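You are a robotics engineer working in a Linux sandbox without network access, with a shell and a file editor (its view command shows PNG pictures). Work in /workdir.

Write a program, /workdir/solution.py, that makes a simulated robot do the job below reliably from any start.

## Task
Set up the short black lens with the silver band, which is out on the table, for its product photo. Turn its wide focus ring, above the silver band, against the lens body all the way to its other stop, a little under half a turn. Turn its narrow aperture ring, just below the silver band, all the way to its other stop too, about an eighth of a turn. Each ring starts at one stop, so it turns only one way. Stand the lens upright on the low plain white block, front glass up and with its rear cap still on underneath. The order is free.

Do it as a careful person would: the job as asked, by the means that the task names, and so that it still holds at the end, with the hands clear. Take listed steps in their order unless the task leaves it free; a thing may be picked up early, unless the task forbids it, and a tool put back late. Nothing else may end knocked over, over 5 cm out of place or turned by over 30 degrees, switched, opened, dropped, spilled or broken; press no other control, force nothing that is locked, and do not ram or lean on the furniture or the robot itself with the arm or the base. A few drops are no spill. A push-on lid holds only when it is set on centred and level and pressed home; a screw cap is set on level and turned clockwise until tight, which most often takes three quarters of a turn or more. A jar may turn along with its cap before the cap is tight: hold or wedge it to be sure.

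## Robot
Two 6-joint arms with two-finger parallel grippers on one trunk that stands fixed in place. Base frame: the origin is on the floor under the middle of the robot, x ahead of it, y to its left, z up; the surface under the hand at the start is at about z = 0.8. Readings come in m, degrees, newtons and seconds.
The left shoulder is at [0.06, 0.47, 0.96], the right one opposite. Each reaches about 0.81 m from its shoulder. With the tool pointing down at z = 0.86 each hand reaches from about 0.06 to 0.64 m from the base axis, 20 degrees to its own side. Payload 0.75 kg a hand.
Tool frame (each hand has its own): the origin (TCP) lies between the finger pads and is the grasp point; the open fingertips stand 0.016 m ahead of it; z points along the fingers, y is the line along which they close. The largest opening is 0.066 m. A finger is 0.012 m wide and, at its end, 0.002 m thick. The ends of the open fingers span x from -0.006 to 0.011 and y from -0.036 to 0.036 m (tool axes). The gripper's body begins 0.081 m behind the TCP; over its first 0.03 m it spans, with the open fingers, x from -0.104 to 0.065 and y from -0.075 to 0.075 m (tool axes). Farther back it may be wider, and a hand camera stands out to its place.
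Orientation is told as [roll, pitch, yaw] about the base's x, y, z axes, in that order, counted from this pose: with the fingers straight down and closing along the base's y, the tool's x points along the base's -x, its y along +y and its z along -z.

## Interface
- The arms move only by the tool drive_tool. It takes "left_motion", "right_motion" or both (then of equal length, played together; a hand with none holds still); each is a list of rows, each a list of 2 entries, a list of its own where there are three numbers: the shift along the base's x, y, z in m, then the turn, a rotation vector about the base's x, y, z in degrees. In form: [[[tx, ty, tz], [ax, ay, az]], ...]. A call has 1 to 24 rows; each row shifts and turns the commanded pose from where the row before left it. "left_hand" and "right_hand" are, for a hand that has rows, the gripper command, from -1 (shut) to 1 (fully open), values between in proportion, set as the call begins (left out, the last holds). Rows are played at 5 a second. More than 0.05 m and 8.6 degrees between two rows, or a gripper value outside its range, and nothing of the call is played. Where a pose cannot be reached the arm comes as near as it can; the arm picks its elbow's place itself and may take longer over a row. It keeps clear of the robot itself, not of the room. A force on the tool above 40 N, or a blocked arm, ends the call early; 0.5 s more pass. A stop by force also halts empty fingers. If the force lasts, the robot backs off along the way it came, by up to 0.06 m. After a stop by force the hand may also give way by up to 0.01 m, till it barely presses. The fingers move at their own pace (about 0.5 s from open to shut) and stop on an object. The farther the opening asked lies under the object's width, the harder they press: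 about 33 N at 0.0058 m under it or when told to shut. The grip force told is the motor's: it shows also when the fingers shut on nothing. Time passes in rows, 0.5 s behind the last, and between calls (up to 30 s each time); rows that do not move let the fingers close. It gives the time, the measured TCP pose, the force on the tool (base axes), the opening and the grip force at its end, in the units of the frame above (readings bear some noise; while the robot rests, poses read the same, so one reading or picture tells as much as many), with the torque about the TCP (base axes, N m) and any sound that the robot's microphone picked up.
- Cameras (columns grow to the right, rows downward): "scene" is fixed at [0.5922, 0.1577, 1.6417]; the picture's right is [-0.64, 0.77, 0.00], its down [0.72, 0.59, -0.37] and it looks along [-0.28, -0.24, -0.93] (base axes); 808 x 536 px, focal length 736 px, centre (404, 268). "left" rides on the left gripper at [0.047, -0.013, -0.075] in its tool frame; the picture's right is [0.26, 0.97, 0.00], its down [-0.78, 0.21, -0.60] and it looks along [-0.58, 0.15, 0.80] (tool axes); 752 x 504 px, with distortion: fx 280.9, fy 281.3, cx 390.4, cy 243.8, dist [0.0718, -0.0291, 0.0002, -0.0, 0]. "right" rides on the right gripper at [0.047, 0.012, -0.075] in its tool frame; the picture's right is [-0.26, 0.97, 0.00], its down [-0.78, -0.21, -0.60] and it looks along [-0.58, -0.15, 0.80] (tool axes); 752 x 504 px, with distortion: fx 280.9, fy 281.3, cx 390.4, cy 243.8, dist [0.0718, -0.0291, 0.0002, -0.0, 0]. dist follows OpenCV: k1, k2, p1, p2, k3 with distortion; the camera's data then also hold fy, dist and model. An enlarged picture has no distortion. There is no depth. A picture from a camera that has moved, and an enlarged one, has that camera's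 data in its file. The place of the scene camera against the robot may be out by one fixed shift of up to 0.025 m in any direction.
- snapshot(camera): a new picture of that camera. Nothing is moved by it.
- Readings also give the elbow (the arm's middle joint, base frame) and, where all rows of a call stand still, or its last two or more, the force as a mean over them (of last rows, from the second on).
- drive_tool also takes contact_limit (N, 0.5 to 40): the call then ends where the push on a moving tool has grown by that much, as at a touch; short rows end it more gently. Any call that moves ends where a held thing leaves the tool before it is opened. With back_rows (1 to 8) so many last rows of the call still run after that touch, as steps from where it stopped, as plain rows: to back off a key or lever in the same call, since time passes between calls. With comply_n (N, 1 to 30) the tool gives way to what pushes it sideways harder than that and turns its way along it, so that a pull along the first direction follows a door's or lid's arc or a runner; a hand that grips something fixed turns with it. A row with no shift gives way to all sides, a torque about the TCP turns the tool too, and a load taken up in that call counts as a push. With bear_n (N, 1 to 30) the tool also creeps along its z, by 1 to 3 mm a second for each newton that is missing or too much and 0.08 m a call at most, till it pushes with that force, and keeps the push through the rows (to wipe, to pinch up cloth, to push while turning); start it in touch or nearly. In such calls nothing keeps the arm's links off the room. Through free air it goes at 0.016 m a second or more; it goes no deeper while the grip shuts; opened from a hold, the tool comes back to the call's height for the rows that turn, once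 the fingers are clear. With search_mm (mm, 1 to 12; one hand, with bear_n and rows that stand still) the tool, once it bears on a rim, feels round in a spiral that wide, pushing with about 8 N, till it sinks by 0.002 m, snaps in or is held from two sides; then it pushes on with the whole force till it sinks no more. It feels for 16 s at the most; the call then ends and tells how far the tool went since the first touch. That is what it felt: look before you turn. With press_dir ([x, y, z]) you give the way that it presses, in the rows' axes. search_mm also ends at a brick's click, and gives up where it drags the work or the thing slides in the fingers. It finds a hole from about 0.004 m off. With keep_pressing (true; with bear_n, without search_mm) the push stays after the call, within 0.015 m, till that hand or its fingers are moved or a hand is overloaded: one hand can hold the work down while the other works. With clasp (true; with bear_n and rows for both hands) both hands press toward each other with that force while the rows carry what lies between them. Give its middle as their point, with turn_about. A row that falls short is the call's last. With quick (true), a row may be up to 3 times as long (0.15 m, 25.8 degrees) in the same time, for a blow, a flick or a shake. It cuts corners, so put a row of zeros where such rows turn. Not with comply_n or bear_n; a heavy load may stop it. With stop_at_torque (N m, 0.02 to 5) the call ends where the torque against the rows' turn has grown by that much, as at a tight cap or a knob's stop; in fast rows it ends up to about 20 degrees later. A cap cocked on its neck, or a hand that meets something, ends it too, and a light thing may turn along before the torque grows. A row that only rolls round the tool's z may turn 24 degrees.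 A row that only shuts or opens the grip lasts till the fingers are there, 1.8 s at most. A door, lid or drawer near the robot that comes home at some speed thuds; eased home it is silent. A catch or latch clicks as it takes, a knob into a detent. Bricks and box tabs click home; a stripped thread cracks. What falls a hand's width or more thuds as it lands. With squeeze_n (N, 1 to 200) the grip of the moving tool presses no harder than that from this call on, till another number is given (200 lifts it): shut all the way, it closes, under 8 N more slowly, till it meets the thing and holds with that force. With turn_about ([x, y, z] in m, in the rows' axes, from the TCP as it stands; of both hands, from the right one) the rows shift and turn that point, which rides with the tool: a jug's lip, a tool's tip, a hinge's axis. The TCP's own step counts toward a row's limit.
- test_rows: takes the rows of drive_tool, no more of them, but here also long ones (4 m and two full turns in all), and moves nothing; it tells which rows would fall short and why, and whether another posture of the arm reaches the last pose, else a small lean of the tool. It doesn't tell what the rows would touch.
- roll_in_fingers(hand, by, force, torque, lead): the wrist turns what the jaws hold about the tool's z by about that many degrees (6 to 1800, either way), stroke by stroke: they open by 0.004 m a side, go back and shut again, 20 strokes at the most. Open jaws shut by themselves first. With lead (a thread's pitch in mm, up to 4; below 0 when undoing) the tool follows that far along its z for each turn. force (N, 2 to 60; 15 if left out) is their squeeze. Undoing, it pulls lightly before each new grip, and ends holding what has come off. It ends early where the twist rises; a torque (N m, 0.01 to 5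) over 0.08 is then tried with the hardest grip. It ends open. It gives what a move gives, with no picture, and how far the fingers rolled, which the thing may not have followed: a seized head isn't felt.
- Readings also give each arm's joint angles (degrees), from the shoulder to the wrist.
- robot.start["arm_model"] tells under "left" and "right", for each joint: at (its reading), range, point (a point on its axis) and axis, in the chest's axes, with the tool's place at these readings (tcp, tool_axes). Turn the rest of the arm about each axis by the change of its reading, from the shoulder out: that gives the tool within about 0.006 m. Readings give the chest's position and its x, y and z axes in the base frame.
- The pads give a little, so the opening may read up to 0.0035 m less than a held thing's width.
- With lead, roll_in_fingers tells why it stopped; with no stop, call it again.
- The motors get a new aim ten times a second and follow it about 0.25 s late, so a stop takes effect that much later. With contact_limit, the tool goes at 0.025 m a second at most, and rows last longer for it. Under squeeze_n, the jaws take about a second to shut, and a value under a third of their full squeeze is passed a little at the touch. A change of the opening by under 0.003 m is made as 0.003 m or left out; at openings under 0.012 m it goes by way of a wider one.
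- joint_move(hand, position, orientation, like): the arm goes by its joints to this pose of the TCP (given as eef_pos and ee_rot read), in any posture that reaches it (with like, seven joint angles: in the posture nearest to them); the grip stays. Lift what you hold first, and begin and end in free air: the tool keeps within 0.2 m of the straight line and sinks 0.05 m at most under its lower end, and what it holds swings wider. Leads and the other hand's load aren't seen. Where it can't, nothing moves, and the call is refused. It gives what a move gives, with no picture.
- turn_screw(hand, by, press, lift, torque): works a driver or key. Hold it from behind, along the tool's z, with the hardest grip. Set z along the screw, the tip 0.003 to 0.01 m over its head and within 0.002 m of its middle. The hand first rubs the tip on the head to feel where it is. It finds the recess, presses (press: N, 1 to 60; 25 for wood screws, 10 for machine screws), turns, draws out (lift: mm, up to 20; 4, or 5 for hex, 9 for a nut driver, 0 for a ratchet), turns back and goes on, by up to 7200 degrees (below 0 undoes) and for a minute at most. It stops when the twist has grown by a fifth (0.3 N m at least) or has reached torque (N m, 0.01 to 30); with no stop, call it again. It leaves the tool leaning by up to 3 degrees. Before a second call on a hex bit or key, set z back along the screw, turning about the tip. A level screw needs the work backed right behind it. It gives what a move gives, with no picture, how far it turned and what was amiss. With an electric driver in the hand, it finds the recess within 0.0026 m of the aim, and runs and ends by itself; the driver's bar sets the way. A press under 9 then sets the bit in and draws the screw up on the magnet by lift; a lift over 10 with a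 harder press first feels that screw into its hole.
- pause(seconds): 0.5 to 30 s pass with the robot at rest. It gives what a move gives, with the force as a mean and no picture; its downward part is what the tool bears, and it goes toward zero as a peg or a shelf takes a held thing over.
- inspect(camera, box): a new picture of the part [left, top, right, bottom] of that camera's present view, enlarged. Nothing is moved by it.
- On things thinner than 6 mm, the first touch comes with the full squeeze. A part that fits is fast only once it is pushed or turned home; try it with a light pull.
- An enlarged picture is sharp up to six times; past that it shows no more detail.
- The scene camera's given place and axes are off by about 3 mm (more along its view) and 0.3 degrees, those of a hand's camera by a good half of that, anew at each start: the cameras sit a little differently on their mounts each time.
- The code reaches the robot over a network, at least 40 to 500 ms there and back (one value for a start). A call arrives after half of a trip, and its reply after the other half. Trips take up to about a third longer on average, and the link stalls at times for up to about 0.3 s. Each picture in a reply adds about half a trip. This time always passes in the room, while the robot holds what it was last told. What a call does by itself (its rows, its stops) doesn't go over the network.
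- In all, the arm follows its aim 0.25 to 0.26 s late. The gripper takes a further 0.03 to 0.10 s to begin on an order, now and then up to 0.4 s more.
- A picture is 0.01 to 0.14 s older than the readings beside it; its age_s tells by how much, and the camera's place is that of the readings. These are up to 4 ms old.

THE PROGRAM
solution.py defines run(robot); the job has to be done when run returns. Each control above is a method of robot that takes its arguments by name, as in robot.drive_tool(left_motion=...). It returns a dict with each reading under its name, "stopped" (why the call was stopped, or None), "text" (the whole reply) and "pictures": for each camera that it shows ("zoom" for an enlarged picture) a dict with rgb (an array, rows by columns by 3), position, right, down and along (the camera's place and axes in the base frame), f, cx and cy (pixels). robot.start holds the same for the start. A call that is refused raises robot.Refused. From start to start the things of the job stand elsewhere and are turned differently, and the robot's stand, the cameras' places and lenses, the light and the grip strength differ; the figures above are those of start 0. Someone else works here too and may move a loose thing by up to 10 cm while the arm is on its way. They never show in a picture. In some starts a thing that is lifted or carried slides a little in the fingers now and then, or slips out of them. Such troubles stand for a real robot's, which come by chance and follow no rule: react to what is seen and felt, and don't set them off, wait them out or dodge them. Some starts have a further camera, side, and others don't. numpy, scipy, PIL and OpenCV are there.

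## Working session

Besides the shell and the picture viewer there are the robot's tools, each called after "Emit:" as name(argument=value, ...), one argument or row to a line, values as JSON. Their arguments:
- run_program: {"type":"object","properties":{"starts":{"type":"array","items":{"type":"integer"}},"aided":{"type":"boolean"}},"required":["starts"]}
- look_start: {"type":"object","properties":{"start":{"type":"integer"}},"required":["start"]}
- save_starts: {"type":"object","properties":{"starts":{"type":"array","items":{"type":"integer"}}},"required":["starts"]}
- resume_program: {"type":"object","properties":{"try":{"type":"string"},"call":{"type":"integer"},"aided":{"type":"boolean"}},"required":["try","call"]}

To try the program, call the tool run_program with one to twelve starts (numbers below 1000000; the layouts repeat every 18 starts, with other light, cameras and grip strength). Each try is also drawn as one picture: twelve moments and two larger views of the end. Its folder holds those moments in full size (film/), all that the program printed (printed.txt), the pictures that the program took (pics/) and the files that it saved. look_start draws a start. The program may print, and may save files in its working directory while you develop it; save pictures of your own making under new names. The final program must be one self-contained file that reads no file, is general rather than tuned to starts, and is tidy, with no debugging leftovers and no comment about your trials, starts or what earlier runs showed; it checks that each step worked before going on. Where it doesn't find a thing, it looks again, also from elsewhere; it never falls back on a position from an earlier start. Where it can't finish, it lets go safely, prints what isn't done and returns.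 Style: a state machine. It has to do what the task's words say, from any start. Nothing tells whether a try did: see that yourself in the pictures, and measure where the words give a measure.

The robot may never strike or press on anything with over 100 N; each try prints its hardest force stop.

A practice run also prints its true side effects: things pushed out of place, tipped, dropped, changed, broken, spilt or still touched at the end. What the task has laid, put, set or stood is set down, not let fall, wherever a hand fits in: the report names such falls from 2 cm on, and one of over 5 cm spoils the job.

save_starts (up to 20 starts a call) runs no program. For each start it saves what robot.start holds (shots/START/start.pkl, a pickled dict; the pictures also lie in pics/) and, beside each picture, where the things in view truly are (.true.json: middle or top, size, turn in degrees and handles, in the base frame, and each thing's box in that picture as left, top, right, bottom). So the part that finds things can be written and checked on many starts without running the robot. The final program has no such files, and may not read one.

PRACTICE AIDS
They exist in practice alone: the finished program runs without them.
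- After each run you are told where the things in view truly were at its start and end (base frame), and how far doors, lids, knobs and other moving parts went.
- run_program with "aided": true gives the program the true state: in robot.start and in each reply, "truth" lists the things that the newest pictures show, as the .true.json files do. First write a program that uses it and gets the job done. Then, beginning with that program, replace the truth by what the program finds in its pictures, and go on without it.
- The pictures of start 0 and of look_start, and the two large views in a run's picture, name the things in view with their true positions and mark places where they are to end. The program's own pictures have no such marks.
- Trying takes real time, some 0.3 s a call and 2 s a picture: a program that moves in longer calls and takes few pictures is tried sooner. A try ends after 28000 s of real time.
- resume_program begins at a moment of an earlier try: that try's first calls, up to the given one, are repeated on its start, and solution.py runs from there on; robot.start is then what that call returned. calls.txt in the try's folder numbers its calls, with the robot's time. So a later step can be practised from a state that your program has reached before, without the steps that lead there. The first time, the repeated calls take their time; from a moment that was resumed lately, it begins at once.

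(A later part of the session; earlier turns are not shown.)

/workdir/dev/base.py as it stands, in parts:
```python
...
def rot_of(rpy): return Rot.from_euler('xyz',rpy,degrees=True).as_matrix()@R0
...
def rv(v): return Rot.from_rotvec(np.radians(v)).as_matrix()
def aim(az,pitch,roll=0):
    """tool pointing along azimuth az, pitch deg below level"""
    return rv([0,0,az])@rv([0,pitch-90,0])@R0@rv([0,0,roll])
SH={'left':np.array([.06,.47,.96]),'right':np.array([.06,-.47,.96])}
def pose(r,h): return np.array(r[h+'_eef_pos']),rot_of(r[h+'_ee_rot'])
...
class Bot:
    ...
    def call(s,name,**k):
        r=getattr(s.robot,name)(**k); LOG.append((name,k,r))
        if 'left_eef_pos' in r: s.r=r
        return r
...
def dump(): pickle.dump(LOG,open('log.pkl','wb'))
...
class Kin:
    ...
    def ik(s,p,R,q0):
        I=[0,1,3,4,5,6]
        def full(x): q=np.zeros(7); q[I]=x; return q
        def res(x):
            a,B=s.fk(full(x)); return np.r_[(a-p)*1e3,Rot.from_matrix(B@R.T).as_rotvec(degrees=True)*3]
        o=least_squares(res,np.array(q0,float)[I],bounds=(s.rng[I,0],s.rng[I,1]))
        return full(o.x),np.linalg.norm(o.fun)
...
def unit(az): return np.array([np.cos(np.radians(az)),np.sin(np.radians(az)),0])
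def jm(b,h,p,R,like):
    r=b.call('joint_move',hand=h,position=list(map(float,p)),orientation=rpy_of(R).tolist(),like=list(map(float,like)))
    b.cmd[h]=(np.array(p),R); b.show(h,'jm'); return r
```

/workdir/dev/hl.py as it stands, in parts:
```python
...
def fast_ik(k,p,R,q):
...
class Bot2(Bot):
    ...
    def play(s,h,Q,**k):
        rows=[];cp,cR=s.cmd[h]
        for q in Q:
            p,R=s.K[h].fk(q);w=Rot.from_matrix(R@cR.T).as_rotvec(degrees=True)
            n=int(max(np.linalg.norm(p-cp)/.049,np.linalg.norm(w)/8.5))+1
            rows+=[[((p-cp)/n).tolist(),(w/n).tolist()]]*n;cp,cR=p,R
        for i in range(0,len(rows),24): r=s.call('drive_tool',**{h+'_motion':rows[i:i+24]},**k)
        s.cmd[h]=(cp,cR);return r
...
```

View /workdir/start0/pics/000_scene.png

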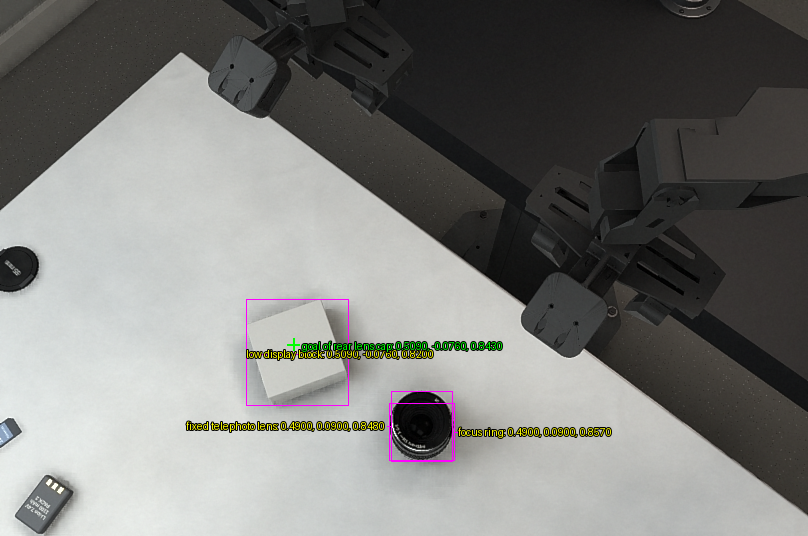

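View /workdir/runs/005_start3/film.png

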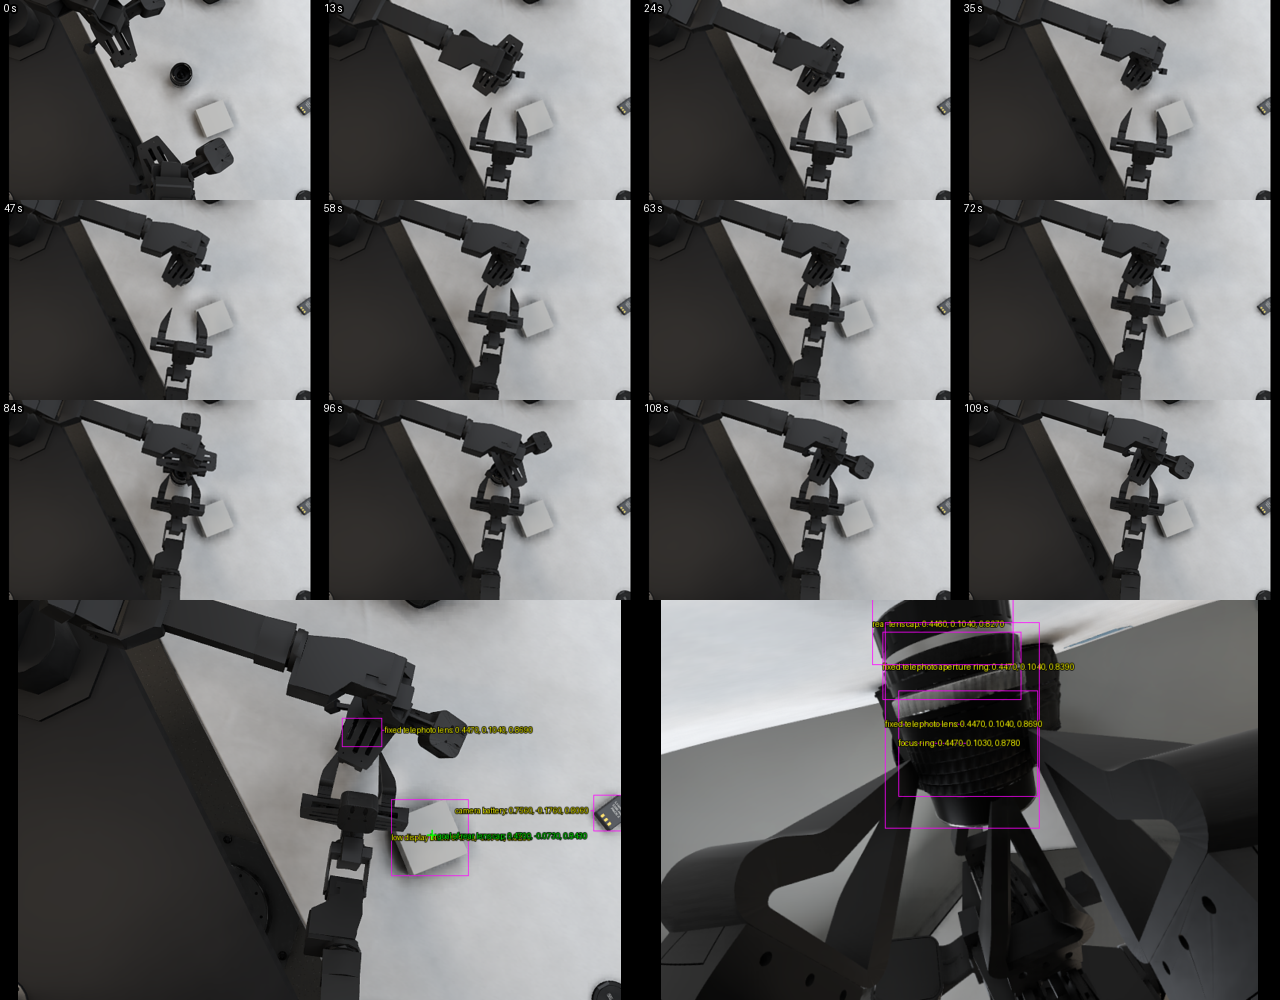

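View /workdir/runs/005_start3/fit12.jpg

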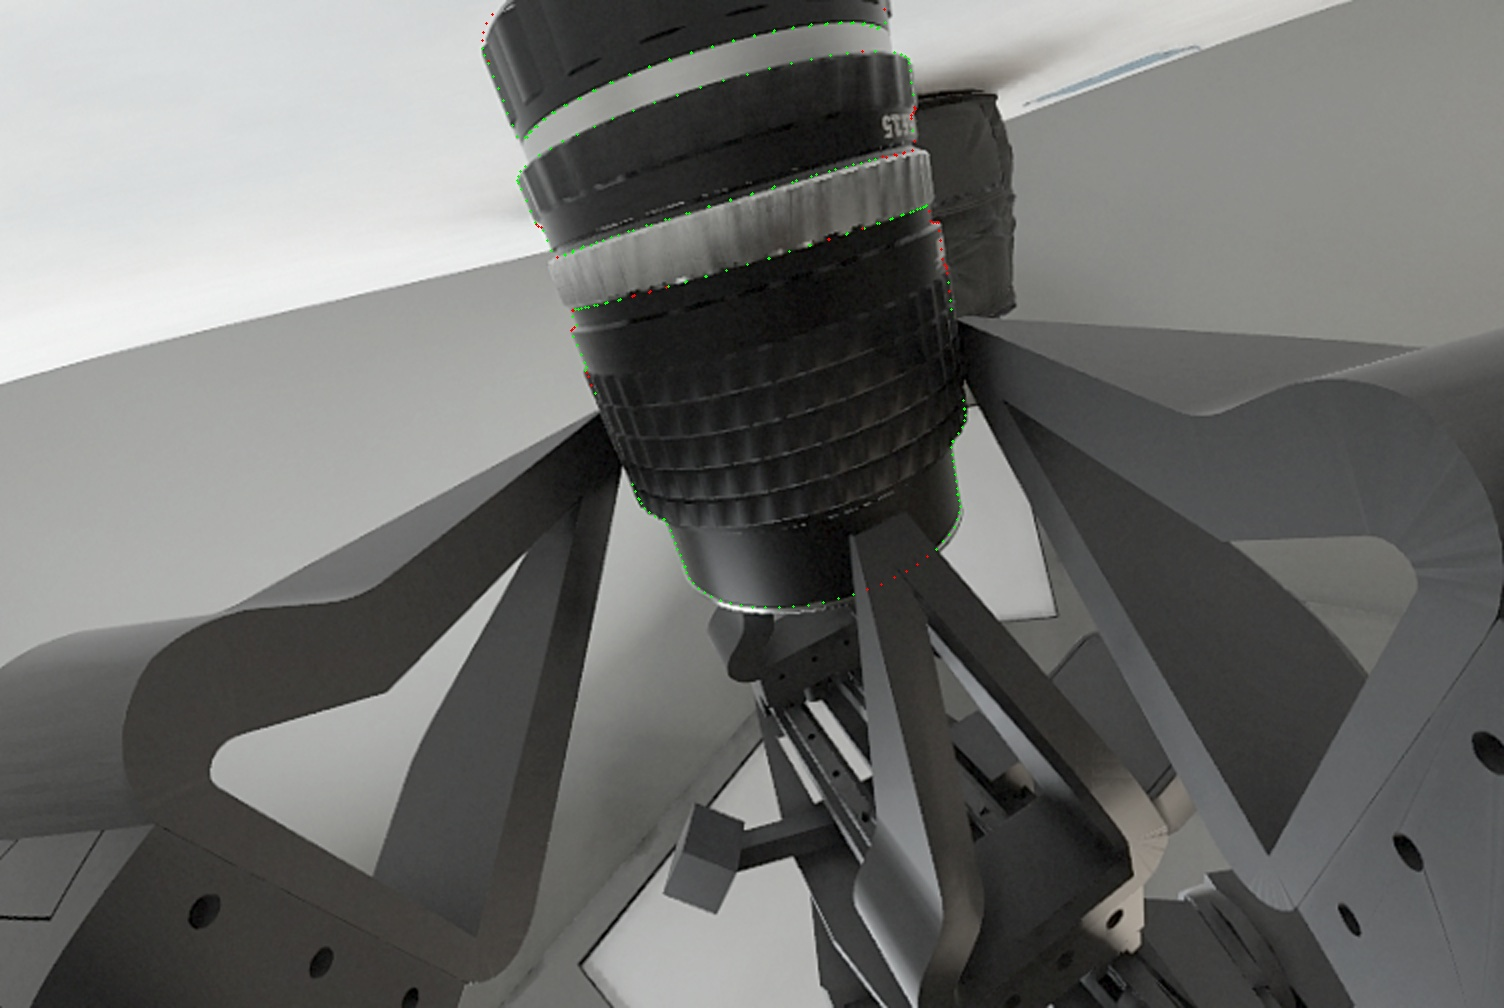

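```bash
cd /workdir; cat > dev/f1.py <<'E'
exec(open('dev/base.py').read());exec(open('dev/vis.py').read());exec(open('dev/hl.py').read())
import sys
out=[]
for st in (0,3,7,12):
    L=pickle.load(open(f'runs/006_start{st}/log.pkl','rb'));S=L[0][2];K={h:Kin(S,h) for h in SH};cmd={}
    prev=S
    for name,k,r in L[1:]:
        if name=='joint_move':
            h=k['hand'];cmd[h]=(np.array(k['position']),rot_of(k['orientation']))
        elif name=='drive_tool':
            h='left' if 'left_motion' in k else 'right'
            p,R=cmd[h]
            for t,w in k[h+'_motion']: p=p+t;R=rv(w)@R
            cmd[h]=(p,R)
        q=np.array(r[h+'_joint angles']);qc,e=fast_ik(K[h],*cmd[h],q);qf=fast_ik(K[h],*pose(r,h),q)[0]
        dq=q-np.array(prev[h+'_joint angles'])
        out.append(dict(st=st,h=h,name=name,q=q,qc=qc,dq=dq,F=np.array(r[h+'_force']),T=np.array(r[h+'_ft_torque']),t=r['time'],qf=qf,K=None))
        if st in(0,) : print(st,h[0],name[:5],'%.1f'%r['time'],'lag',np.round(np.delete(q-qc,2),2),'dq',np.round(np.delete(dq,2),1),'q',np.round(np.delete(q,2)).astype(int))
        prev=r
pickle.dump(out,open('dev/fr.pkl','wb'))
E
python3 dev/f1.py
```

```text
0 l joint 1.5 lag [ 0.21  0.22 -0.26 -0.01  0.49  0.56] dq [ -5.8   0.8   6.9   0.   -7.9 -35.4] q [45 13 85  0 83 16]
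0 l drive 3.5 lag [-0.3   2.17 -0.1   0.04 -0.22 -0.31] dq [ 0.8 -0.7  2.5  1.6  0.9  0.5] q [46 12 88  2 84 16]
0 l drive 5.4 lag [-0.04  0.07  0.98  0.13  0.17  0.03] dq [ 0.3  3.6 -3.4 -0.1 -3.1 -2.7] q [46 16 84  2 81 13]
0 l drive 7.4 lag [ 0.17  0.36  0.86 -0.17 -0.3  -0.41] dq [-2.4  0.1 -0.2  0.  -0.1  2.8] q [44 16 84  2 80 16]
0 l drive 9.3 lag [-0.04  0.36  0.48 -0.04 -0.48  0.41] dq [-0.1  0.  -0.2  0.2  2.9 -2.2] q [44 16 84  2 83 14]
0 l drive 11.3 lag [ 0.05  2.05  0.36 -0.12 -0.16 -0.1 ] dq [ 0.1 -4.5  4.4  0.1  0.2  2.8] q [44 11 88  2 84 17]
0 l pause 13.2 lag [ 0.05  1.95  0.46 -0.12 -0.16 -0.1 ] dq [ 0.  -0.1  0.1  0.   0.   0. ] q [44 11 88  2 84 17]
0 l pause 16.2 lag [ 0.05  1.85  0.56 -0.12 -0.26 -0.1 ] dq [ 0.  -0.1  0.1  0.  -0.1  0. ] q [44 11 88  2 84 17]
0 l pause 21.2 lag [ 0.05  1.75  0.66 -0.12 -0.26 -0.1 ] dq [ 0.  -0.1  0.1  0.   0.   0. ] q [44 11 88  2 84 17]
0 l pause 30.1 lag [ 0.05  1.55  0.66 -0.22 -0.36 -0.1 ] dq [ 0.  -0.2  0.  -0.1 -0.1  0. ] q [44 11 88  2 83 17]
0 l drive 32.0 lag [ 0.15  1.44  0.83  0.1  -0.18  0.35] dq [ 0.   0.  -0.2 -3.4  0.4 -3.1] q [44 11 88 -2 84 14]
0 l drive 34.0 lag [ 0.03 -0.01  1.32 -0.25 -0.01 -0.15] dq [-0.1  4.3 -4.1  3.4 -2.9  3. ] q [44 15 84  2 81 17]
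0 l drive 36.0 lag [-0.03  0.12  0.08 -0.04 -0.44 -0.05] dq [ 0.   0.8  3.8 -0.3  2.6  0. ] q [44 16 88  1 84 17]
0 l drive 37.9 lag [ 0.16  0.85  0.17 -0.04  0.06 -0.28] dq [-0.1  0.2  0.1 -2.9 -3.   0. ] q [44 16 88 -2 80 17]
0 l joint 39.9 lag [-0.09  0.17  1.11 -0.11 -0.33  0.16] dq [  1.2  22.6 -43.3   1.4  17.2  -1.5] q [45 39 45  0 98 15]
0 l drive 41.9 lag [-0.12  0.41  0.43  0.16  0.54 -0.17] dq [ 1.2  3.4 -3.1 -1.4 -1.   1.4] q [46 42 42 -2 97 16]
0 l drive 43.9 lag [ 0.25  0.92  0.89 -0.05 -0.52 -0.13] dq [-2.   0.1  5.2 -0.4 -0.7  0. ] q [44 42 47 -2 96 16]
0 l drive 45.8 lag [ 0.05  0.87  1.58 -0.14 -0.63  0.08] dq [-0.3 -0.1 -3.8  3.4  3.3 -3.4] q [44 42 43  2 99 13]
0 l drive 47.8 lag [ 0.04  0.75  0.89  0.01  0.27 -0.03] dq [ 0.   0.  -1.   0.4 -2.7  0. ] q [44 42 42  2 97 13]
0 l drive 49.7 lag [-0.12  2.72  0.29  0.06 -0.55 -0.27] dq [ 2.2 -4.  -0.1 -3.2  2.6  3.4] q [46 38 42 -1 99 16]
0 l pause 51.6 lag [-0.02  2.62  0.39  0.06 -0.55 -0.27] dq [ 0.1 -0.1  0.1  0.   0.   0. ] q [46 38 42 -1 99 16]
0 l pause 54.6 lag [-0.02  2.52  0.49  0.06 -0.45 -0.27] dq [ 0.  -0.1  0.1  0.   0.1  0. ] q [46 38 42 -1 99 16]
0 l pause 59.6 lag [-0.02  2.32  0.59 -0.04 -0.45 -0.27] dq [ 0.  -0.2  0.1 -0.1  0.   0. ] q [46 38 42 -1 99 16]
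0 l pause 68.5 lag [-0.02  2.12  0.59 -0.04 -0.35 -0.27] dq [ 0.  -0.2  0.   0.   0.1  0. ] q [46 37 42 -1 99 16]
0 l drive 70.5 lag [ 0.11  2.3   0.09 -0.19  0.    0.13] dq [-2.4  0.   3.4  2.9  0.1  0.2] q [ 44  37  46   2 100  17]
0 l drive 72.4 lag [ 0.07  0.18  1.03  0.08 -0.17  0.37] dq [ 0.   4.1 -3.   0.1 -0.1  0. ] q [44 42 43  2 99 17]
0 l drive 74.5 lag [-0.18  0.38  0.95  0.24  0.27 -0.1 ] dq [ 2.6  0.1 -0.5 -2.9 -2.6 -0.1] q [46 42 42 -1 97 17]
0 l drive 76.4 lag [ 0.11  2.78 -0.04 -0.15 -0.13  0.06] dq [-0.1 -3.2  3.6  3.1 -0.5 -3.3] q [46 38 46  2 96 13]
0 l joint 78.2 lag [-0.12  2.14  0.13  0.12  0.42 -0.01] dq [  1.5  -0.3   7.5 -11.6 -33.3   6.8] q [ 48  38  53 -10  63  20]
0 l drive 80.3 lag [-0.12  2.62  1.05  0.13  0.3   0.04] dq [ 1.4 -2.9 -1.6 -1.6 -2.   1.4] q [ 49  35  52 -11  61  22]
0 l drive 82.2 lag [-0.04 -0.01  1.06 -0.04 -0.17  0.3 ] dq [ 0.2  3.6  0.1 -0.4 -0.4  0.3] q [ 49  39  52 -12  61  22]
0 l drive 84.2 lag [ 0.06  2.77  0.46 -0.07 -0.16  0.07] dq [ 0.1 -3.   0.   3.3  0.4 -3.2] q [49 36 52 -8 61 19]
0 l drive 86.1 lag [ 0.14  0.14  0.5   0.31 -0.67 -0.11] dq [-0.2  2.7  4.  -3.   2.8  0. ] q [ 49  38  56 -12  64  19]
0 l drive 88.1 lag [ 0.18 -0.23  0.97  0.25 -0.57 -0.03] dq [-0.1  0.6  0.2  0.  -0.4  0. ] q [ 49  39  56 -12  63  19]
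0 l pause 90.0 lag [ 0.08  0.07  0.97  0.15 -0.57 -0.03] dq [-0.1  0.3  0.  -0.1  0.   0. ] q [ 49  39  56 -12  63  19]
0 l pause 92.9 lag [ 0.08  0.17  0.97  0.15 -0.57 -0.03] dq [0.  0.1 0.  0.  0.  0. ] q [ 49  40  56 -12  63  19]
0 l pause 97.8 lag [ 0.08  0.27  0.97  0.15 -0.57 -0.03] dq [0.  0.1 0.  0.  0.  0. ] q [ 49  40  56 -12  63  19]
0 l pause 106.8 lag [ 0.08  0.37  0.97  0.15 -0.67 -0.03] dq [ 0.   0.1  0.   0.  -0.1  0. ] q [ 49  40  56 -12  63  19]
0 l drive 108.7 lag [ 0.16  2.46  1.76 -0.05 -0.09  0.02] dq [-2.3 -3.7 -3.5 -0.1 -2.6  3. ] q [ 47  36  52 -12  61  22]
0 l drive 110.7 lag [ 0.13  0.29  0.2   0.04 -0.11  0.06] dq [0.  3.2 3.  0.4 0.3 0.1] q [ 47  39  55 -11  61  22]
0 l drive 112.9 lag [-0.05  0.52  0.7  -0.3  -0.31  0.51] dq [ 2.6  0.   0.3  2.6 -0.5 -2.7] q [49 39 56 -9 60 19]
0 l drive 114.8 lag [ 0.22  0.9   0.77  0.09 -0.34 -0.06] dq [-2.6  0.   0.6 -2.9  0.  -0.4] q [ 47  39  56 -12  60  19]
0 l joint 116.7 lag [ 0.2   1.95 -0.11 -0.1  -0.4   0.25] dq [-16.5 -36.   28.9  11.5  22.6 -18.4] q [30  3 85  0 83  0]
0 r joint 120.3 lag [ 0.01  2.03 -0.13 -0.48  0.55  0.82] dq [ -31.1   -4.2   49.6   -0.4 -121.6  -50.1] q [ 20   8 123   0 -27   1]
0 r drive 122.3 lag [ 0.27  1.86 -0.03  0.04  0.41 -0.28] dq [-1.3 -2.9  2.3  2.2 -1.8  0.4] q [ 19   6 125   2 -28   1]
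0 r drive 124.2 lag [-0.03  1.56  0.1   0.47 -0.19 -0.35] dq [ 2.6  0.   0.1 -2.9  2.9  0.2] q [ 21   6 125  -1 -26   1]
0 r drive 126.2 lag [-0.09  0.41  0.78  0.2  -0.11 -0.32] dq [ 0.1  4.2 -3.8  3.3 -0.3  0.1] q [ 21  10 121   2 -26   2]
0 r drive 128.2 lag [ 0.22  2.1  -0.2   0.47  0.5  -0.01] dq [-2.3 -4.   3.9 -3.5 -2.7 -3.3] q [ 19   6 125  -1 -29  -2]
0 r drive 130.2 lag [ 0.    0.11  0.04 -0.44  0.49  0.12] dq [-0.5  3.2  0.2  2.7 -0.1  0.1] q [ 19   9 126   1 -29  -2]
0 r pause 132.1 lag [ 0.    0.11  0.04 -0.44  0.49  0.12] dq [0. 0. 0. 0. 0. 0.] q [ 19   9 126   1 -29  -2]
0 r pause 135.0 lag [ 0.    0.21  0.04 -0.44  0.49  0.12] dq [0.  0.1 0.  0.  0.  0. ] q [ 19   9 126   1 -29  -2]
0 r pause 139.9 lag [ 0.    0.21  0.14 -0.44  0.49  0.12] dq [0.  0.  0.1 0.  0.  0. ] q [ 19   9 126   1 -29  -2]
0 r pause 148.8 lag [-0.1   0.31  0.14 -0.54  0.49  0.22] dq [-0.1  0.1  0.  -0.1  0.   0.1] q [ 18   9 126   1 -29  -2]
0 r drive 150.8 lag [-0.01  1.87  0.28  0.45 -0.06 -0.36] dq [ 2.6 -3.7  0.   0.9  3.  -0.6] q [ 21   5 126   2 -26  -2]
0 r drive 152.8 lag [-0.16  1.91  0.59  0.17  0.59 -0.18] dq [ 0.  -0.3 -0.1 -0.1 -2.5  0.3] q [ 21   5 126   2 -28  -2]
0 r drive 154.7 lag [ 0.25  1.38  0.82  0.77  0.12 -0.59] dq [-2.4 -0.1 -3.7 -3.2 -0.8  2.8] q [ 19   5 122  -1 -29   1]
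0 r drive 156.7 lag [ 0.04  0.29  0.03  0.19 -0.   -0.31] dq [-0.2  4.2  3.5  3.2  0.3  0.3] q [ 18   9 125   2 -29   1]
0 r joint 158.4 lag [ 0.01  0.29  0.91  1.73 -0.25 -1.59] dq [  1.5  12.5 -26.7  -0.3  14.4  -2.8] q [ 20  22  99   2 -14  -2]
0 r drive 160.4 lag [ 0.28  0.24  0.06  0.82  0.47 -0.82] dq [-0.9  2.3  1.1  1.  -0.8 -0.9] q [ 19  24 100   3 -15  -2]
0 r drive 162.6 lag [ 0.21  2.49  0.55  0.66  0.25 -0.65] dq [-0.4 -3.3 -3.8 -0.3 -0.2  3.2] q [ 19  21  96   2 -15   1]
0 r drive 164.6 lag [ 0.13  2.37 -0.16  0.06  0.35  0.03] dq [-0.1 -0.2  3.7 -4.1  3.   0.8] q [ 19  20 100  -2 -12   2]
0 r drive 166.5 lag [-0.18  1.51 -0.03 -0.14  0.08  0.19] dq [ 0.   0.   0.6  0.1  0.2 -2.8] q [ 19  20 100  -2 -12  -1]
0 r drive 168.5 lag [-0.14  1.63  0.37  0.21  0.27 -0.14] dq [ 2.5  0.   0.   3.3 -3.5  2.9] q [ 21  20 100   2 -16   2]
0 r pause 170.4 lag [-0.14  1.53  0.37  0.21  0.27 -0.14] dq [ 0.  -0.1  0.   0.   0.   0. ] q [ 21  20 100   2 -16   2]
0 r pause 173.4 lag [-0.14  1.53  0.47  0.21  0.27 -0.14] dq [0.  0.  0.1 0.  0.  0. ] q [ 21  20 100   2 -16   2]
0 r pause 178.4 lag [-0.04  1.43  0.47  0.21  0.17 -0.14] dq [ 0.1 -0.1  0.   0.  -0.1  0. ] q [ 21  20 100   2 -16   2]
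0 r pause 187.4 lag [-0.04  1.33  0.47  0.21  0.17 -0.14] dq [ 0.  -0.1  0.   0.   0.   0. ] q [ 21  20 100   2 -16   2]
0 r drive 189.3 lag [ 0.23  1.16  0.28  0.02 -0.1  -0.14] dq [-2.4  0.   0.   0.1  3.3 -0.2] q [ 19  20 100   2 -12   1]
0 r drive 191.3 lag [ 0.2   1.37  0.27  0.49  0.43 -0.58] dq [-0.1  0.   0.1  0.3 -2.7 -0.5] q [ 19  20 100   2 -15   1]
0 r drive 193.3 lag [ 0.04  0.4   0.59 -0.07  0.15  0.1 ] dq [ 0.   4.7 -0.3 -4.1 -0.2  0.6] q [ 19  25 100  -2 -15   2]
0 r drive 195.2 lag [-0.3   0.54  0.84 -1.54  0.07  1.51] dq [ 2.3  0.  -3.4  2.3  2.7  1.6] q [ 21  25  97   0 -13   3]
0 r joint 197.0 lag [ 0.11  0.32  0.83 -0.46  0.1   0.4 ] dq [ -0.9  15.3 -30.2  -1.6  12.2  -1.9] q [20 40 66 -1  0  1]
0 r drive 199.0 lag [ 0.12  2.72  0.5  -1.38  0.14  1.16] dq [-1.3 -0.9  1.6 -2.3 -1.7 -1.1] q [19 39 68 -4 -2  0]
0 r drive 201.1 lag [ 0.17  0.22  0.74  1.05 -0.23 -1.03] dq [-0.2  3.9  0.4  5.3  0.   1.2] q [19 43 68  2 -2  1]
0 r drive 203.1 lag [-0.21  0.67  0.41  0.   -0.05 -0.18] dq [ 2.6  0.5 -0.3 -3.8  2.9  0.7] q [21 44 68 -2  1  2]
0 r drive 205.1 lag [-0.14  3.06  0.43 -1.16  0.21  1.19] dq [ 0.  -3.9 -4.3 -1.8  0.3  1.8] q [21 40 64 -4  1  4]
0 r drive 207.1 lag [ 0.14  2.78  0.26  0.81  0.12 -0.72] dq [-2.4 -0.5  0.1  2.1  0.2 -2.1] q [19 39 64 -2  1  2]
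0 r pause 209.1 lag [ 0.14  2.78  0.26  1.11  0.12 -0.82] dq [ 0.   0.   0.   0.3  0.  -0.1] q [19 39 64 -2  1  2]
0 r pause 212.0 lag [ 0.14  2.68  0.26  1.11  0.22 -0.82] dq [ 0.  -0.1  0.   0.   0.1  0. ] q [19 39 64 -2  1  2]
0 r pause 216.9 lag [ 0.14  2.58  0.16  1.11  0.22 -0.92] dq [ 0.  -0.1 -0.1  0.   0.  -0.1] q [19 39 64 -2  1  2]
0 r pause 225.9 lag [ 0.04  2.28  0.16  1.21  0.32 -0.91] dq [-0.1 -0.3  0.   0.1  0.1  0. ] q [19 39 64 -1  2  2]
0 r drive 227.8 lag [ 0.12  1.36  0.05  0.93  0.92 -0.79] dq [ 0.   0.   0.   0.  -2.7 -0.1] q [19 39 64 -1 -1  1]
0 r drive 229.8 lag [ 0.11  2.13  0.09 -4.01  0.18  3.84] dq [ 0.   0.   3.9 -5.1 -1.   4.9] q [19 39 68 -6 -2  6]
0 r drive 231.7 lag [-0.23  1.59  0.85 -0.9  -0.12  0.78] dq [ 2.5  0.  -3.2  3.   3.2 -2.9] q [21 39 65 -4  1  3]
0 r drive 233.7 lag [-0.11  1.3   0.23 -0.72 -0.03  0.89] dq [ 0.   0.   3.7  0.1  0.1 -3.4] q [21 39 68 -3  1  0]
0 r joint 236.3 lag [ 0.02  1.38 -0.26 -0.75  0.74  0.7 ] dq [ -1.2 -59.8  72.8   2.6 -19.3   0.7] q [ 20 -21 141  -1 -18   1]
```

```bash
cd /workdir; cat > dev/f2.py <<'E'
import pickle,numpy as np
np.set_printoptions(precision=2,suppress=True,linewidth=200)
O=pickle.load(open('dev/fr.pkl','rb'))
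# group by posture
for st in(0,3,7,12):
    g=[];
    for o in O:
        if o['st']!=st: continue
        if o['name']=='joint_move': g.append([o])
        elif o['name']=='drive_tool': g[-1].append(o)
    for G in g:
        if len(G)<3: continue
        lag=np.array([o['q']-o['qc'] for o in G[1:]]);dq=np.array([o['dq'] for o in G[1:]])
        s=f"{st:2d} {G[0]['h'][0]} q1={G[0]['q'][1]:3.0f} q3={G[0]['q'][3]:4.0f} q5={G[0]['q'][5]:4.0f} "
        for j in(0,1,3,4,5,6):
            a=lag[dq[:,j]<-1.5,j];b=lag[dq[:,j]>1.5,j]
            f=lambda x: f'{x.mean():5.2f}({x.std():.2f})' if len(x) else '           '
            s+=f'|{f(a)} {f(b)}'
        print(s)
E
python3 dev/f2.py
```

```text
 0 l q1= 13 q3=  85 q5=  83 | 0.17(0.00)            | 2.05(0.00)  0.03(0.04)| 1.15(0.17)  0.11(0.19)| 0.03(0.07) -0.10(0.14)| 0.07(0.07) -0.46(0.02)| 0.27(0.17) -0.22(0.13)
 0 l q1= 39 q3=  45 q5=  98 | 0.18(0.07) -0.15(0.03)| 2.75(0.03)  0.29(0.11)| 1.01(0.47)  0.31(0.41)| 0.15(0.09) -0.16(0.02)| 0.27(0.00) -0.59(0.04)| 0.07(0.01) -0.27(0.00)
 0 l q1= 38 q3=  53 q5=  63 | 0.19(0.03) -0.05(0.00)| 2.62(0.13)  0.14(0.12)| 1.40(0.35)  0.35(0.15)| 0.18(0.09) -0.19(0.11)| 0.10(0.20) -0.67(0.00)| 0.29(0.22)  0.02(0.00)
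 0 r q1=  8 q3= 123 q5= -27 | 0.24(0.01) -0.02(0.01)| 1.94(0.11)  0.27(0.13)| 0.80(0.02) -0.07(0.10)| 0.57(0.14) -0.00(0.26)| 0.50(0.07) -0.13(0.06)|-0.01(0.00) -0.59(0.00)
 0 r q1= 22 q3=  99 q5= -14 | 0.23(0.00) -0.22(0.08)| 2.49(0.00)  0.32(0.08)| 0.70(0.14) -0.16(0.00)|-0.00(0.07) -0.67(0.87)| 0.35(0.08)  0.11(0.19)| 0.19(0.00)  0.24(0.92)
 0 r q1= 40 q3=  66 q5=  -0 | 0.14(0.00) -0.22(0.01)| 3.06(0.00)  0.22(0.00)| 0.64(0.21)  0.27(0.17)|-1.64(1.47)  0.32(0.87)| 0.53(0.39) -0.09(0.04)| 0.32(0.73)  2.51(1.32)
 3 l q1= 13 q3=  85 q5=  83 | 0.22(0.05) -0.25(0.03)| 2.19(0.00) -0.03(0.26)| 0.94(0.03)  0.21(0.34)| 0.14(0.14) -0.17(0.00)| 0.37(0.00)            | 0.28(0.02) -0.05(0.05)
 3 l q1= 39 q3=  44 q5=  98 | 0.21(0.06) -0.10(0.00)| 2.81(0.14)  0.26(0.14)| 0.47(0.30) -0.10(0.30)| 0.43(0.00) -0.16(0.04)|-0.19(0.00) -0.12(0.00)| 0.39(0.25) -0.20(0.01)
 3 l q1= 38 q3=  53 q5=  63 | 0.14(0.06) -0.16(0.06)| 3.18(0.16)  0.57(0.20)| 0.33(0.37) -0.34(0.09)| 0.31(0.03) -0.10(0.05)| 0.13(0.20)  0.16(0.00)| 0.16(0.10) -0.35(0.08)
 3 r q1=  8 q3= 123 q5= -27 | 0.35(0.05) -0.14(0.20)| 1.73(0.26)  0.32(0.05)| 0.87(0.18)  0.06(0.06)|-0.11(0.51) -0.22(0.51)| 0.57(0.03) -0.12(0.16)| 0.78(0.00)            
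 3 r q1= 22 q3=  99 q5= -14 | 0.04(0.09) -0.06(0.03)| 2.16(0.06)  0.16(0.05)| 1.13(0.19)  0.39(0.15)| 0.33(0.07)  0.18(0.73)| 0.34(0.27)  0.05(0.19)| 0.59(0.00)  0.32(0.00)
 3 r q1= 40 q3=  67 q5=  -1 | 0.17(0.04) -0.10(0.02)| 2.92(0.00)  0.71(0.18)| 0.65(0.09)  0.76(0.00)|-1.69(2.55) -0.91(1.35)|-0.42(0.00)  0.02(0.24)| 0.81(1.78)  1.73(2.67)
 7 l q1= 15 q3=  85 q5=  83 | 0.04(0.06) -0.12(0.00)| 2.16(0.11) -0.02(0.02)| 0.87(0.00) -0.07(0.18)| 0.09(0.00) -0.05(0.00)| 0.24(0.14) -0.26(0.06)| 0.15(0.12) -0.45(0.07)
 7 l q1= 39 q3=  44 q5=  98 | 0.03(0.00) -0.12(0.00)| 2.84(0.00)  0.06(0.06)| 1.20(0.17)  0.33(0.04)| 0.27(0.17) -0.11(0.07)| 0.41(0.24) -0.41(0.23)| 0.09(0.00) -0.24(0.09)
 7 l q1= 39 q3=  52 q5=  64 | 0.15(0.10) -0.17(0.04)| 3.00(0.25)  0.27(0.25)| 0.74(0.48)  0.16(0.33)| 0.47(0.06) -0.22(0.08)| 0.60(0.29) -0.08(0.06)| 0.38(0.18) -0.25(0.12)
 7 r q1=  8 q3= 123 q5= -26 | 0.32(0.00) -0.18(0.00)| 2.04(0.09)  0.08(0.00)| 0.75(0.03) -0.08(0.14)| 0.20(0.47)  0.31(0.00)| 0.42(0.24) -0.12(0.30)| 0.34(0.00) -0.15(0.13)
 7 r q1= 22 q3=  99 q5= -14 | 0.13(0.09) -0.17(0.04)| 2.53(0.04)  0.23(0.05)| 0.83(0.09)  0.10(0.16)|-0.83(0.00) -0.35(0.51)| 0.69(0.01) -0.19(0.21)|-0.34(0.77) -0.24(0.42)
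 7 r q1= 40 q3=  67 q5=  -1 | 0.17(0.02) -0.11(0.10)| 3.08(0.01)  0.32(0.08)| 0.62(0.14) -0.24(0.00)|-1.59(1.53)  2.67(0.00)| 1.01(0.00)  0.14(0.00)|-0.13(2.94)  1.34(1.23)
12 l q1= 12 q3=  85 q5=  83 | 0.21(0.01) -0.20(0.00)| 2.14(0.06) -0.06(0.08)|             0.10(0.00)| 0.07(0.10) -0.18(0.04)| 0.14(0.10) -0.27(0.03)| 0.05(0.03) -0.16(0.00)
12 l q1= 39 q3=  44 q5=  98 |            -0.06(0.00)| 2.94(0.00)  0.28(0.12)| 1.14(0.58)  0.21(0.11)| 0.20(0.04) -0.12(0.09)| 0.19(0.17) -0.44(0.43)| 0.35(0.07) -0.10(0.00)
12 l q1= 39 q3=  53 q5=  64 | 0.04(0.01) -0.19(0.03)| 3.07(0.05)  0.45(0.12)| 0.57(0.39) -0.09(0.09)| 0.21(0.02) -0.02(0.22)| 0.28(0.07)  0.11(0.10)| 0.08(0.17) -0.22(0.15)
12 r q1=  8 q3= 123 q5= -27 | 0.29(0.07) -0.01(0.01)| 2.06(0.16)  0.00(0.11)| 0.74(0.24) -0.20(0.07)| 0.43(0.52)  0.17(0.23)| 0.57(0.24) -0.09(0.22)|-0.16(0.07) -0.36(0.36)
12 r q1= 22 q3=  99 q5= -14 | 0.13(0.10) -0.16(0.04)| 2.52(0.03)  0.20(0.12)| 0.99(0.16)  0.08(0.02)|-0.79(1.10)  0.28(0.72)| 0.36(0.12)  0.09(0.09)| 0.30(0.44) -0.19(0.71)
12 r q1= 40 q3=  67 q5=  -1 | 0.24(0.14) -0.16(0.00)| 3.04(0.04)  0.38(0.13)| 0.77(0.14)  0.05(0.06)| 0.14(1.50)  3.63(2.33)| 0.88(0.00)  0.14(0.06)|-3.96(2.48) -0.36(1.29)
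```

```bash
cd /workdir; cat > dev/f3.py <<'E'
import pickle,numpy as np
np.set_printoptions(precision=2,suppress=True,linewidth=200)
O=pickle.load(open('dev/fr.pkl','rb'))
for st in(0,3,7,12):
    g=[];
    for o in O:
        if o['st']!=st: continue
        if o['name']=='joint_move': g.append([o])
        elif o['name']=='drive_tool': g[-1].append(o)
    for G in g:
        if len(G)<3: continue
        d=np.array([o['qf']-o['q'] for o in G]);print(st,G[0]['h'],d.mean(0),d.std(0))
E
python3 dev/f3.py; python3 - <<'E'
import pickle
L=pickle.load(open('/workdir/runs/006_start3/log.pkl','rb'))
print(L[0][2]['arm_model']['left']); print(L[1][2]['text'])
E
```

```text
0 left [ 0.01  0.03  0.   -0.03 -0.01  0.02 -0.02] [0.04 0.04 0.   0.04 0.03 0.04 0.04]
0 left [ 0.    0.05  0.   -0.06  0.01  0.03 -0.01] [0.04 0.06 0.   0.1  0.04 0.06 0.04]
0 left [-0.03  0.03  0.    0.   -0.02 -0.   -0.01] [0.03 0.06 0.   0.11 0.05 0.09 0.06]
0 right [-0.01  0.01  0.    0.02 -0.03 -0.04  0.05] [0.06 0.03 0.   0.03 0.21 0.05 0.16]
0 right [-0.01  0.01  0.   -0.02  0.02  0.02 -0.02] [0.03 0.03 0.   0.05 0.23 0.08 0.21]
0 right [ 0.02  0.03  0.   -0.02  1.14  0.06 -1.13] [0.02 0.02 0.   0.03 2.74 0.04 2.72]
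3 left [-0.02  0.01  0.   -0.04  0.    0.01 -0.03] [0.01 0.04 0.   0.06 0.05 0.04 0.05]
3 left [-0.03  0.03  0.   -0.06 -0.02  0.02 -0.02] [0.03 0.05 0.   0.07 0.04 0.05 0.03]
3 left [-0.03 -0.01  0.   -0.01  0.01 -0.01  0.  ] [0.04 0.05 0.   0.07 0.04 0.06 0.06]
3 right [-0.01  0.04  0.   -0.06 -0.    0.03 -0.  ] [0.04 0.03 0.   0.04 0.13 0.06 0.12]
3 right [ 0.02  0.01  0.   -0.05  0.11  0.05 -0.07] [0.03 0.03 0.   0.04 0.25 0.04 0.21]
3 right [ 0.    0.05  0.   -0.07  0.15  0.04 -0.15] [0.02 0.03 0.   0.05 2.77 0.07 2.76]
7 left [ 0.01  0.    0.    0.03  0.03 -0.    0.03] [0.05 0.03 0.   0.04 0.04 0.05 0.06]
7 left [ 0.02 -0.06  0.    0.13 -0.01 -0.07  0.02] [0.03 0.06 0.   0.09 0.04 0.07 0.05]
7 left [ 0.01 -0.04  0.    0.09 -0.01 -0.05  0.03] [0.03 0.05 0.   0.09 0.06 0.09 0.07]
7 right [ 0.04 -0.03  0.    0.07  0.11 -0.04 -0.11] [0.05 0.03 0.   0.05 0.16 0.07 0.15]
7 right [ 0.02 -0.03  0.    0.08  0.04 -0.02 -0.04] [0.03 0.02 0.   0.03 0.18 0.05 0.16]
7 right [-0.01 -0.04  0.    0.09 -1.43 -0.04  1.42] [0.03 0.03 0.   0.04 2.36 0.07 2.32]
12 left [ 0.01 -0.01  0.   -0.05  0.    0.04  0.02] [0.04 0.04 0.   0.04 0.03 0.04 0.05]
12 left [ 0.    0.03  0.   -0.11 -0.    0.08  0.01] [0.03 0.04 0.   0.07 0.05 0.08 0.04]
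12 left [ 0.01  0.02  0.   -0.05  0.    0.05 -0.01] [0.04 0.04 0.   0.08 0.05 0.07 0.05]
12 right [ 0.01 -0.01  0.   -0.02 -0.05  0.06  0.03] [0.04 0.03 0.   0.02 0.11 0.06 0.08]
12 right [-0.01 -0.01  0.   -0.04 -0.1   0.06  0.09] [0.03 0.02 0.   0.04 0.2  0.06 0.18]
12 right [-0.01 -0.02  0.   -0.04  0.52  0.02 -0.52] [0.03 0.03 0.   0.07 2.24 0.07 2.22]
{'at': [49.74, 4.55, 0.0, 80.82, -0.02, 95.38, 49.7], 'range': [[-175.0, 175.0], [-104.0, 70.0], [0.0, 0.0], [2.0, 178.0], [-175.0, 175.0], [-105.0, 126.0], [-175.0, 175.0]], 'point': [[0.06, 0.47, -0.048], [0.06, 0.47, 0.0], [0.06, 0.47, 0.0], [0.1137, 0.4065, 0.2943], [0.2426, 0.2544, 0.3105], [0.307, 0.1783, 0.3186], [0.3061, 0.1794, 0.2138]], 'axis': [[0.0, 0.0, -1.0], [0.7631, 0.6463, 0.0], [0.0, 0.0, 0.0], [0.7631, 0.6463, 0.0], [-0.6442, 0.7606, -0.0807], [0.7631, 0.6463, 0.0003], [0.0083, -0.0102, 0.9999]], 'slides': [False, False, False, False, False, False, False], 'tcp': [0.3054, 0.1804, 0.1188], 'tool_axes': [[-1.0, -0.0001, 0.0075], [0.0, 0.9999, 0.0102], [-0.0075, 0.0102, -0.9999]]}
time: 1.4
left_eef_pos: [0.3555, 0.1721, 0.9999]
left_ee_rot: [0.1, 0.4, -29.9]
left_force: [1.3, -2.8, 7.3]
left_ft_torque: [0.19, 0.23, 0.02]
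left_width: 0.066
left_grasp_force: 0.1
left_joint angles: [45.2, 12.7, 0.0, 85.0, 0.0, 82.8, 15.3]
left_elbow: [0.1469, 0.3819, 1.24]
right_eef_pos: [0.2649, -0.1191, 1.103]
right_ee_rot: [-0.6, 0.4, 0.0]
right_force: [-5.1, -6.5, -7.0]
right_ft_torque: [0.25, -0.2, 0.02]
right_width: 0.066
right_grasp_force: 0.1
right_joint angles: [59.7, 10.8, 0.0, 67.8, 0.0, 102.1, 59.6]
right_elbow: [0.118, -0.3709, 1.244]
chest position: [-0.0002, -0.0001, 0.96]
chest axes: [[1.0, 0.0, 0.0], [0.0, 1.0, 0.0], [0.0, 0.0, 1.0]]
```

```bash
cd /workdir; cat > dev/e6.py <<'E'
def run(robot):
    b=Bot2(robot,cal={1:1}); K=b.K
    V={'none':[0,0],
       'a1':[1.2,-1.1,1.0,-.9,.8,-.7,0,0],
       'a2':[1.8,-1.6,1.4,-1.2,1.0,-.8,.6,-.4,0,0],
       'b1':[1.2,1.2,-1.1,-1.1,1.,1.,-.9,-.9,.8,.8,-.7,-.7,0,0],
       'b2':[1.1,1.1,-.9,-.9,.7,.7,0,0],
       'a3':[2.,-2.,1.8,-1.8,1.6,-1.6,1.4,-1.4,1.2,-1.2,1.,-1.,.8,-.8,0,0]}
    try:
        for h,az,d,pitch in(('left',-45,.51,90),('right',50,.66,15)):
            p=SH[h]+unit(az)*d;p[2]=.98;R=aim(az,pitch)
            q,e=K[h].ik(p,R,[45,20,0,90,0,60 if h=='left' else -30,0])
            jm(b,h,p,R,q)
            w=np.array([.22,1.35,0,.5,.3,.4,.35]);c=np.array([0,1.55,0,.5,0,0,0]);qc=q-c
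            for name,A in V.items():
                out=[]
                for s in(1,-1):
                    off=s*np.array([1,-3,0,-2,1,-1.5,1]);
                    b.play(h,[qc+off*t for t in(.5,1,1,1)])
                    b.play(h,[qc+off*t for t in(.66,.33,0)]+[qc+w*a for a in A])
                    out.append(((pose(b.r,h)[0]-p)*1e3,np.delete(np.array(b.r[h+'_joint angles'])-qc,2)))
                print(name,np.round(out[0][0],1),np.round(out[1][0],1),np.round(out[0][1],1),np.round(out[1][1],1))
            b.call('pause',seconds=20);print('pause',np.round((pose(b.r,h)[0]-p)*1e3,1))
            p=SH[h]+unit(az*.3)*.4;p[2]=1.08;R=aim(az*.3,80 if h=='left' else 10)
            q,e=K[h].ik(p,R,b.r[h+'_joint angles']);jm(b,h,p,R,q)
    finally: dump()
E
cat dev/base.py dev/vis.py dev/hl.py dev/e6.py > solution.py
```

```text
(no output)
```

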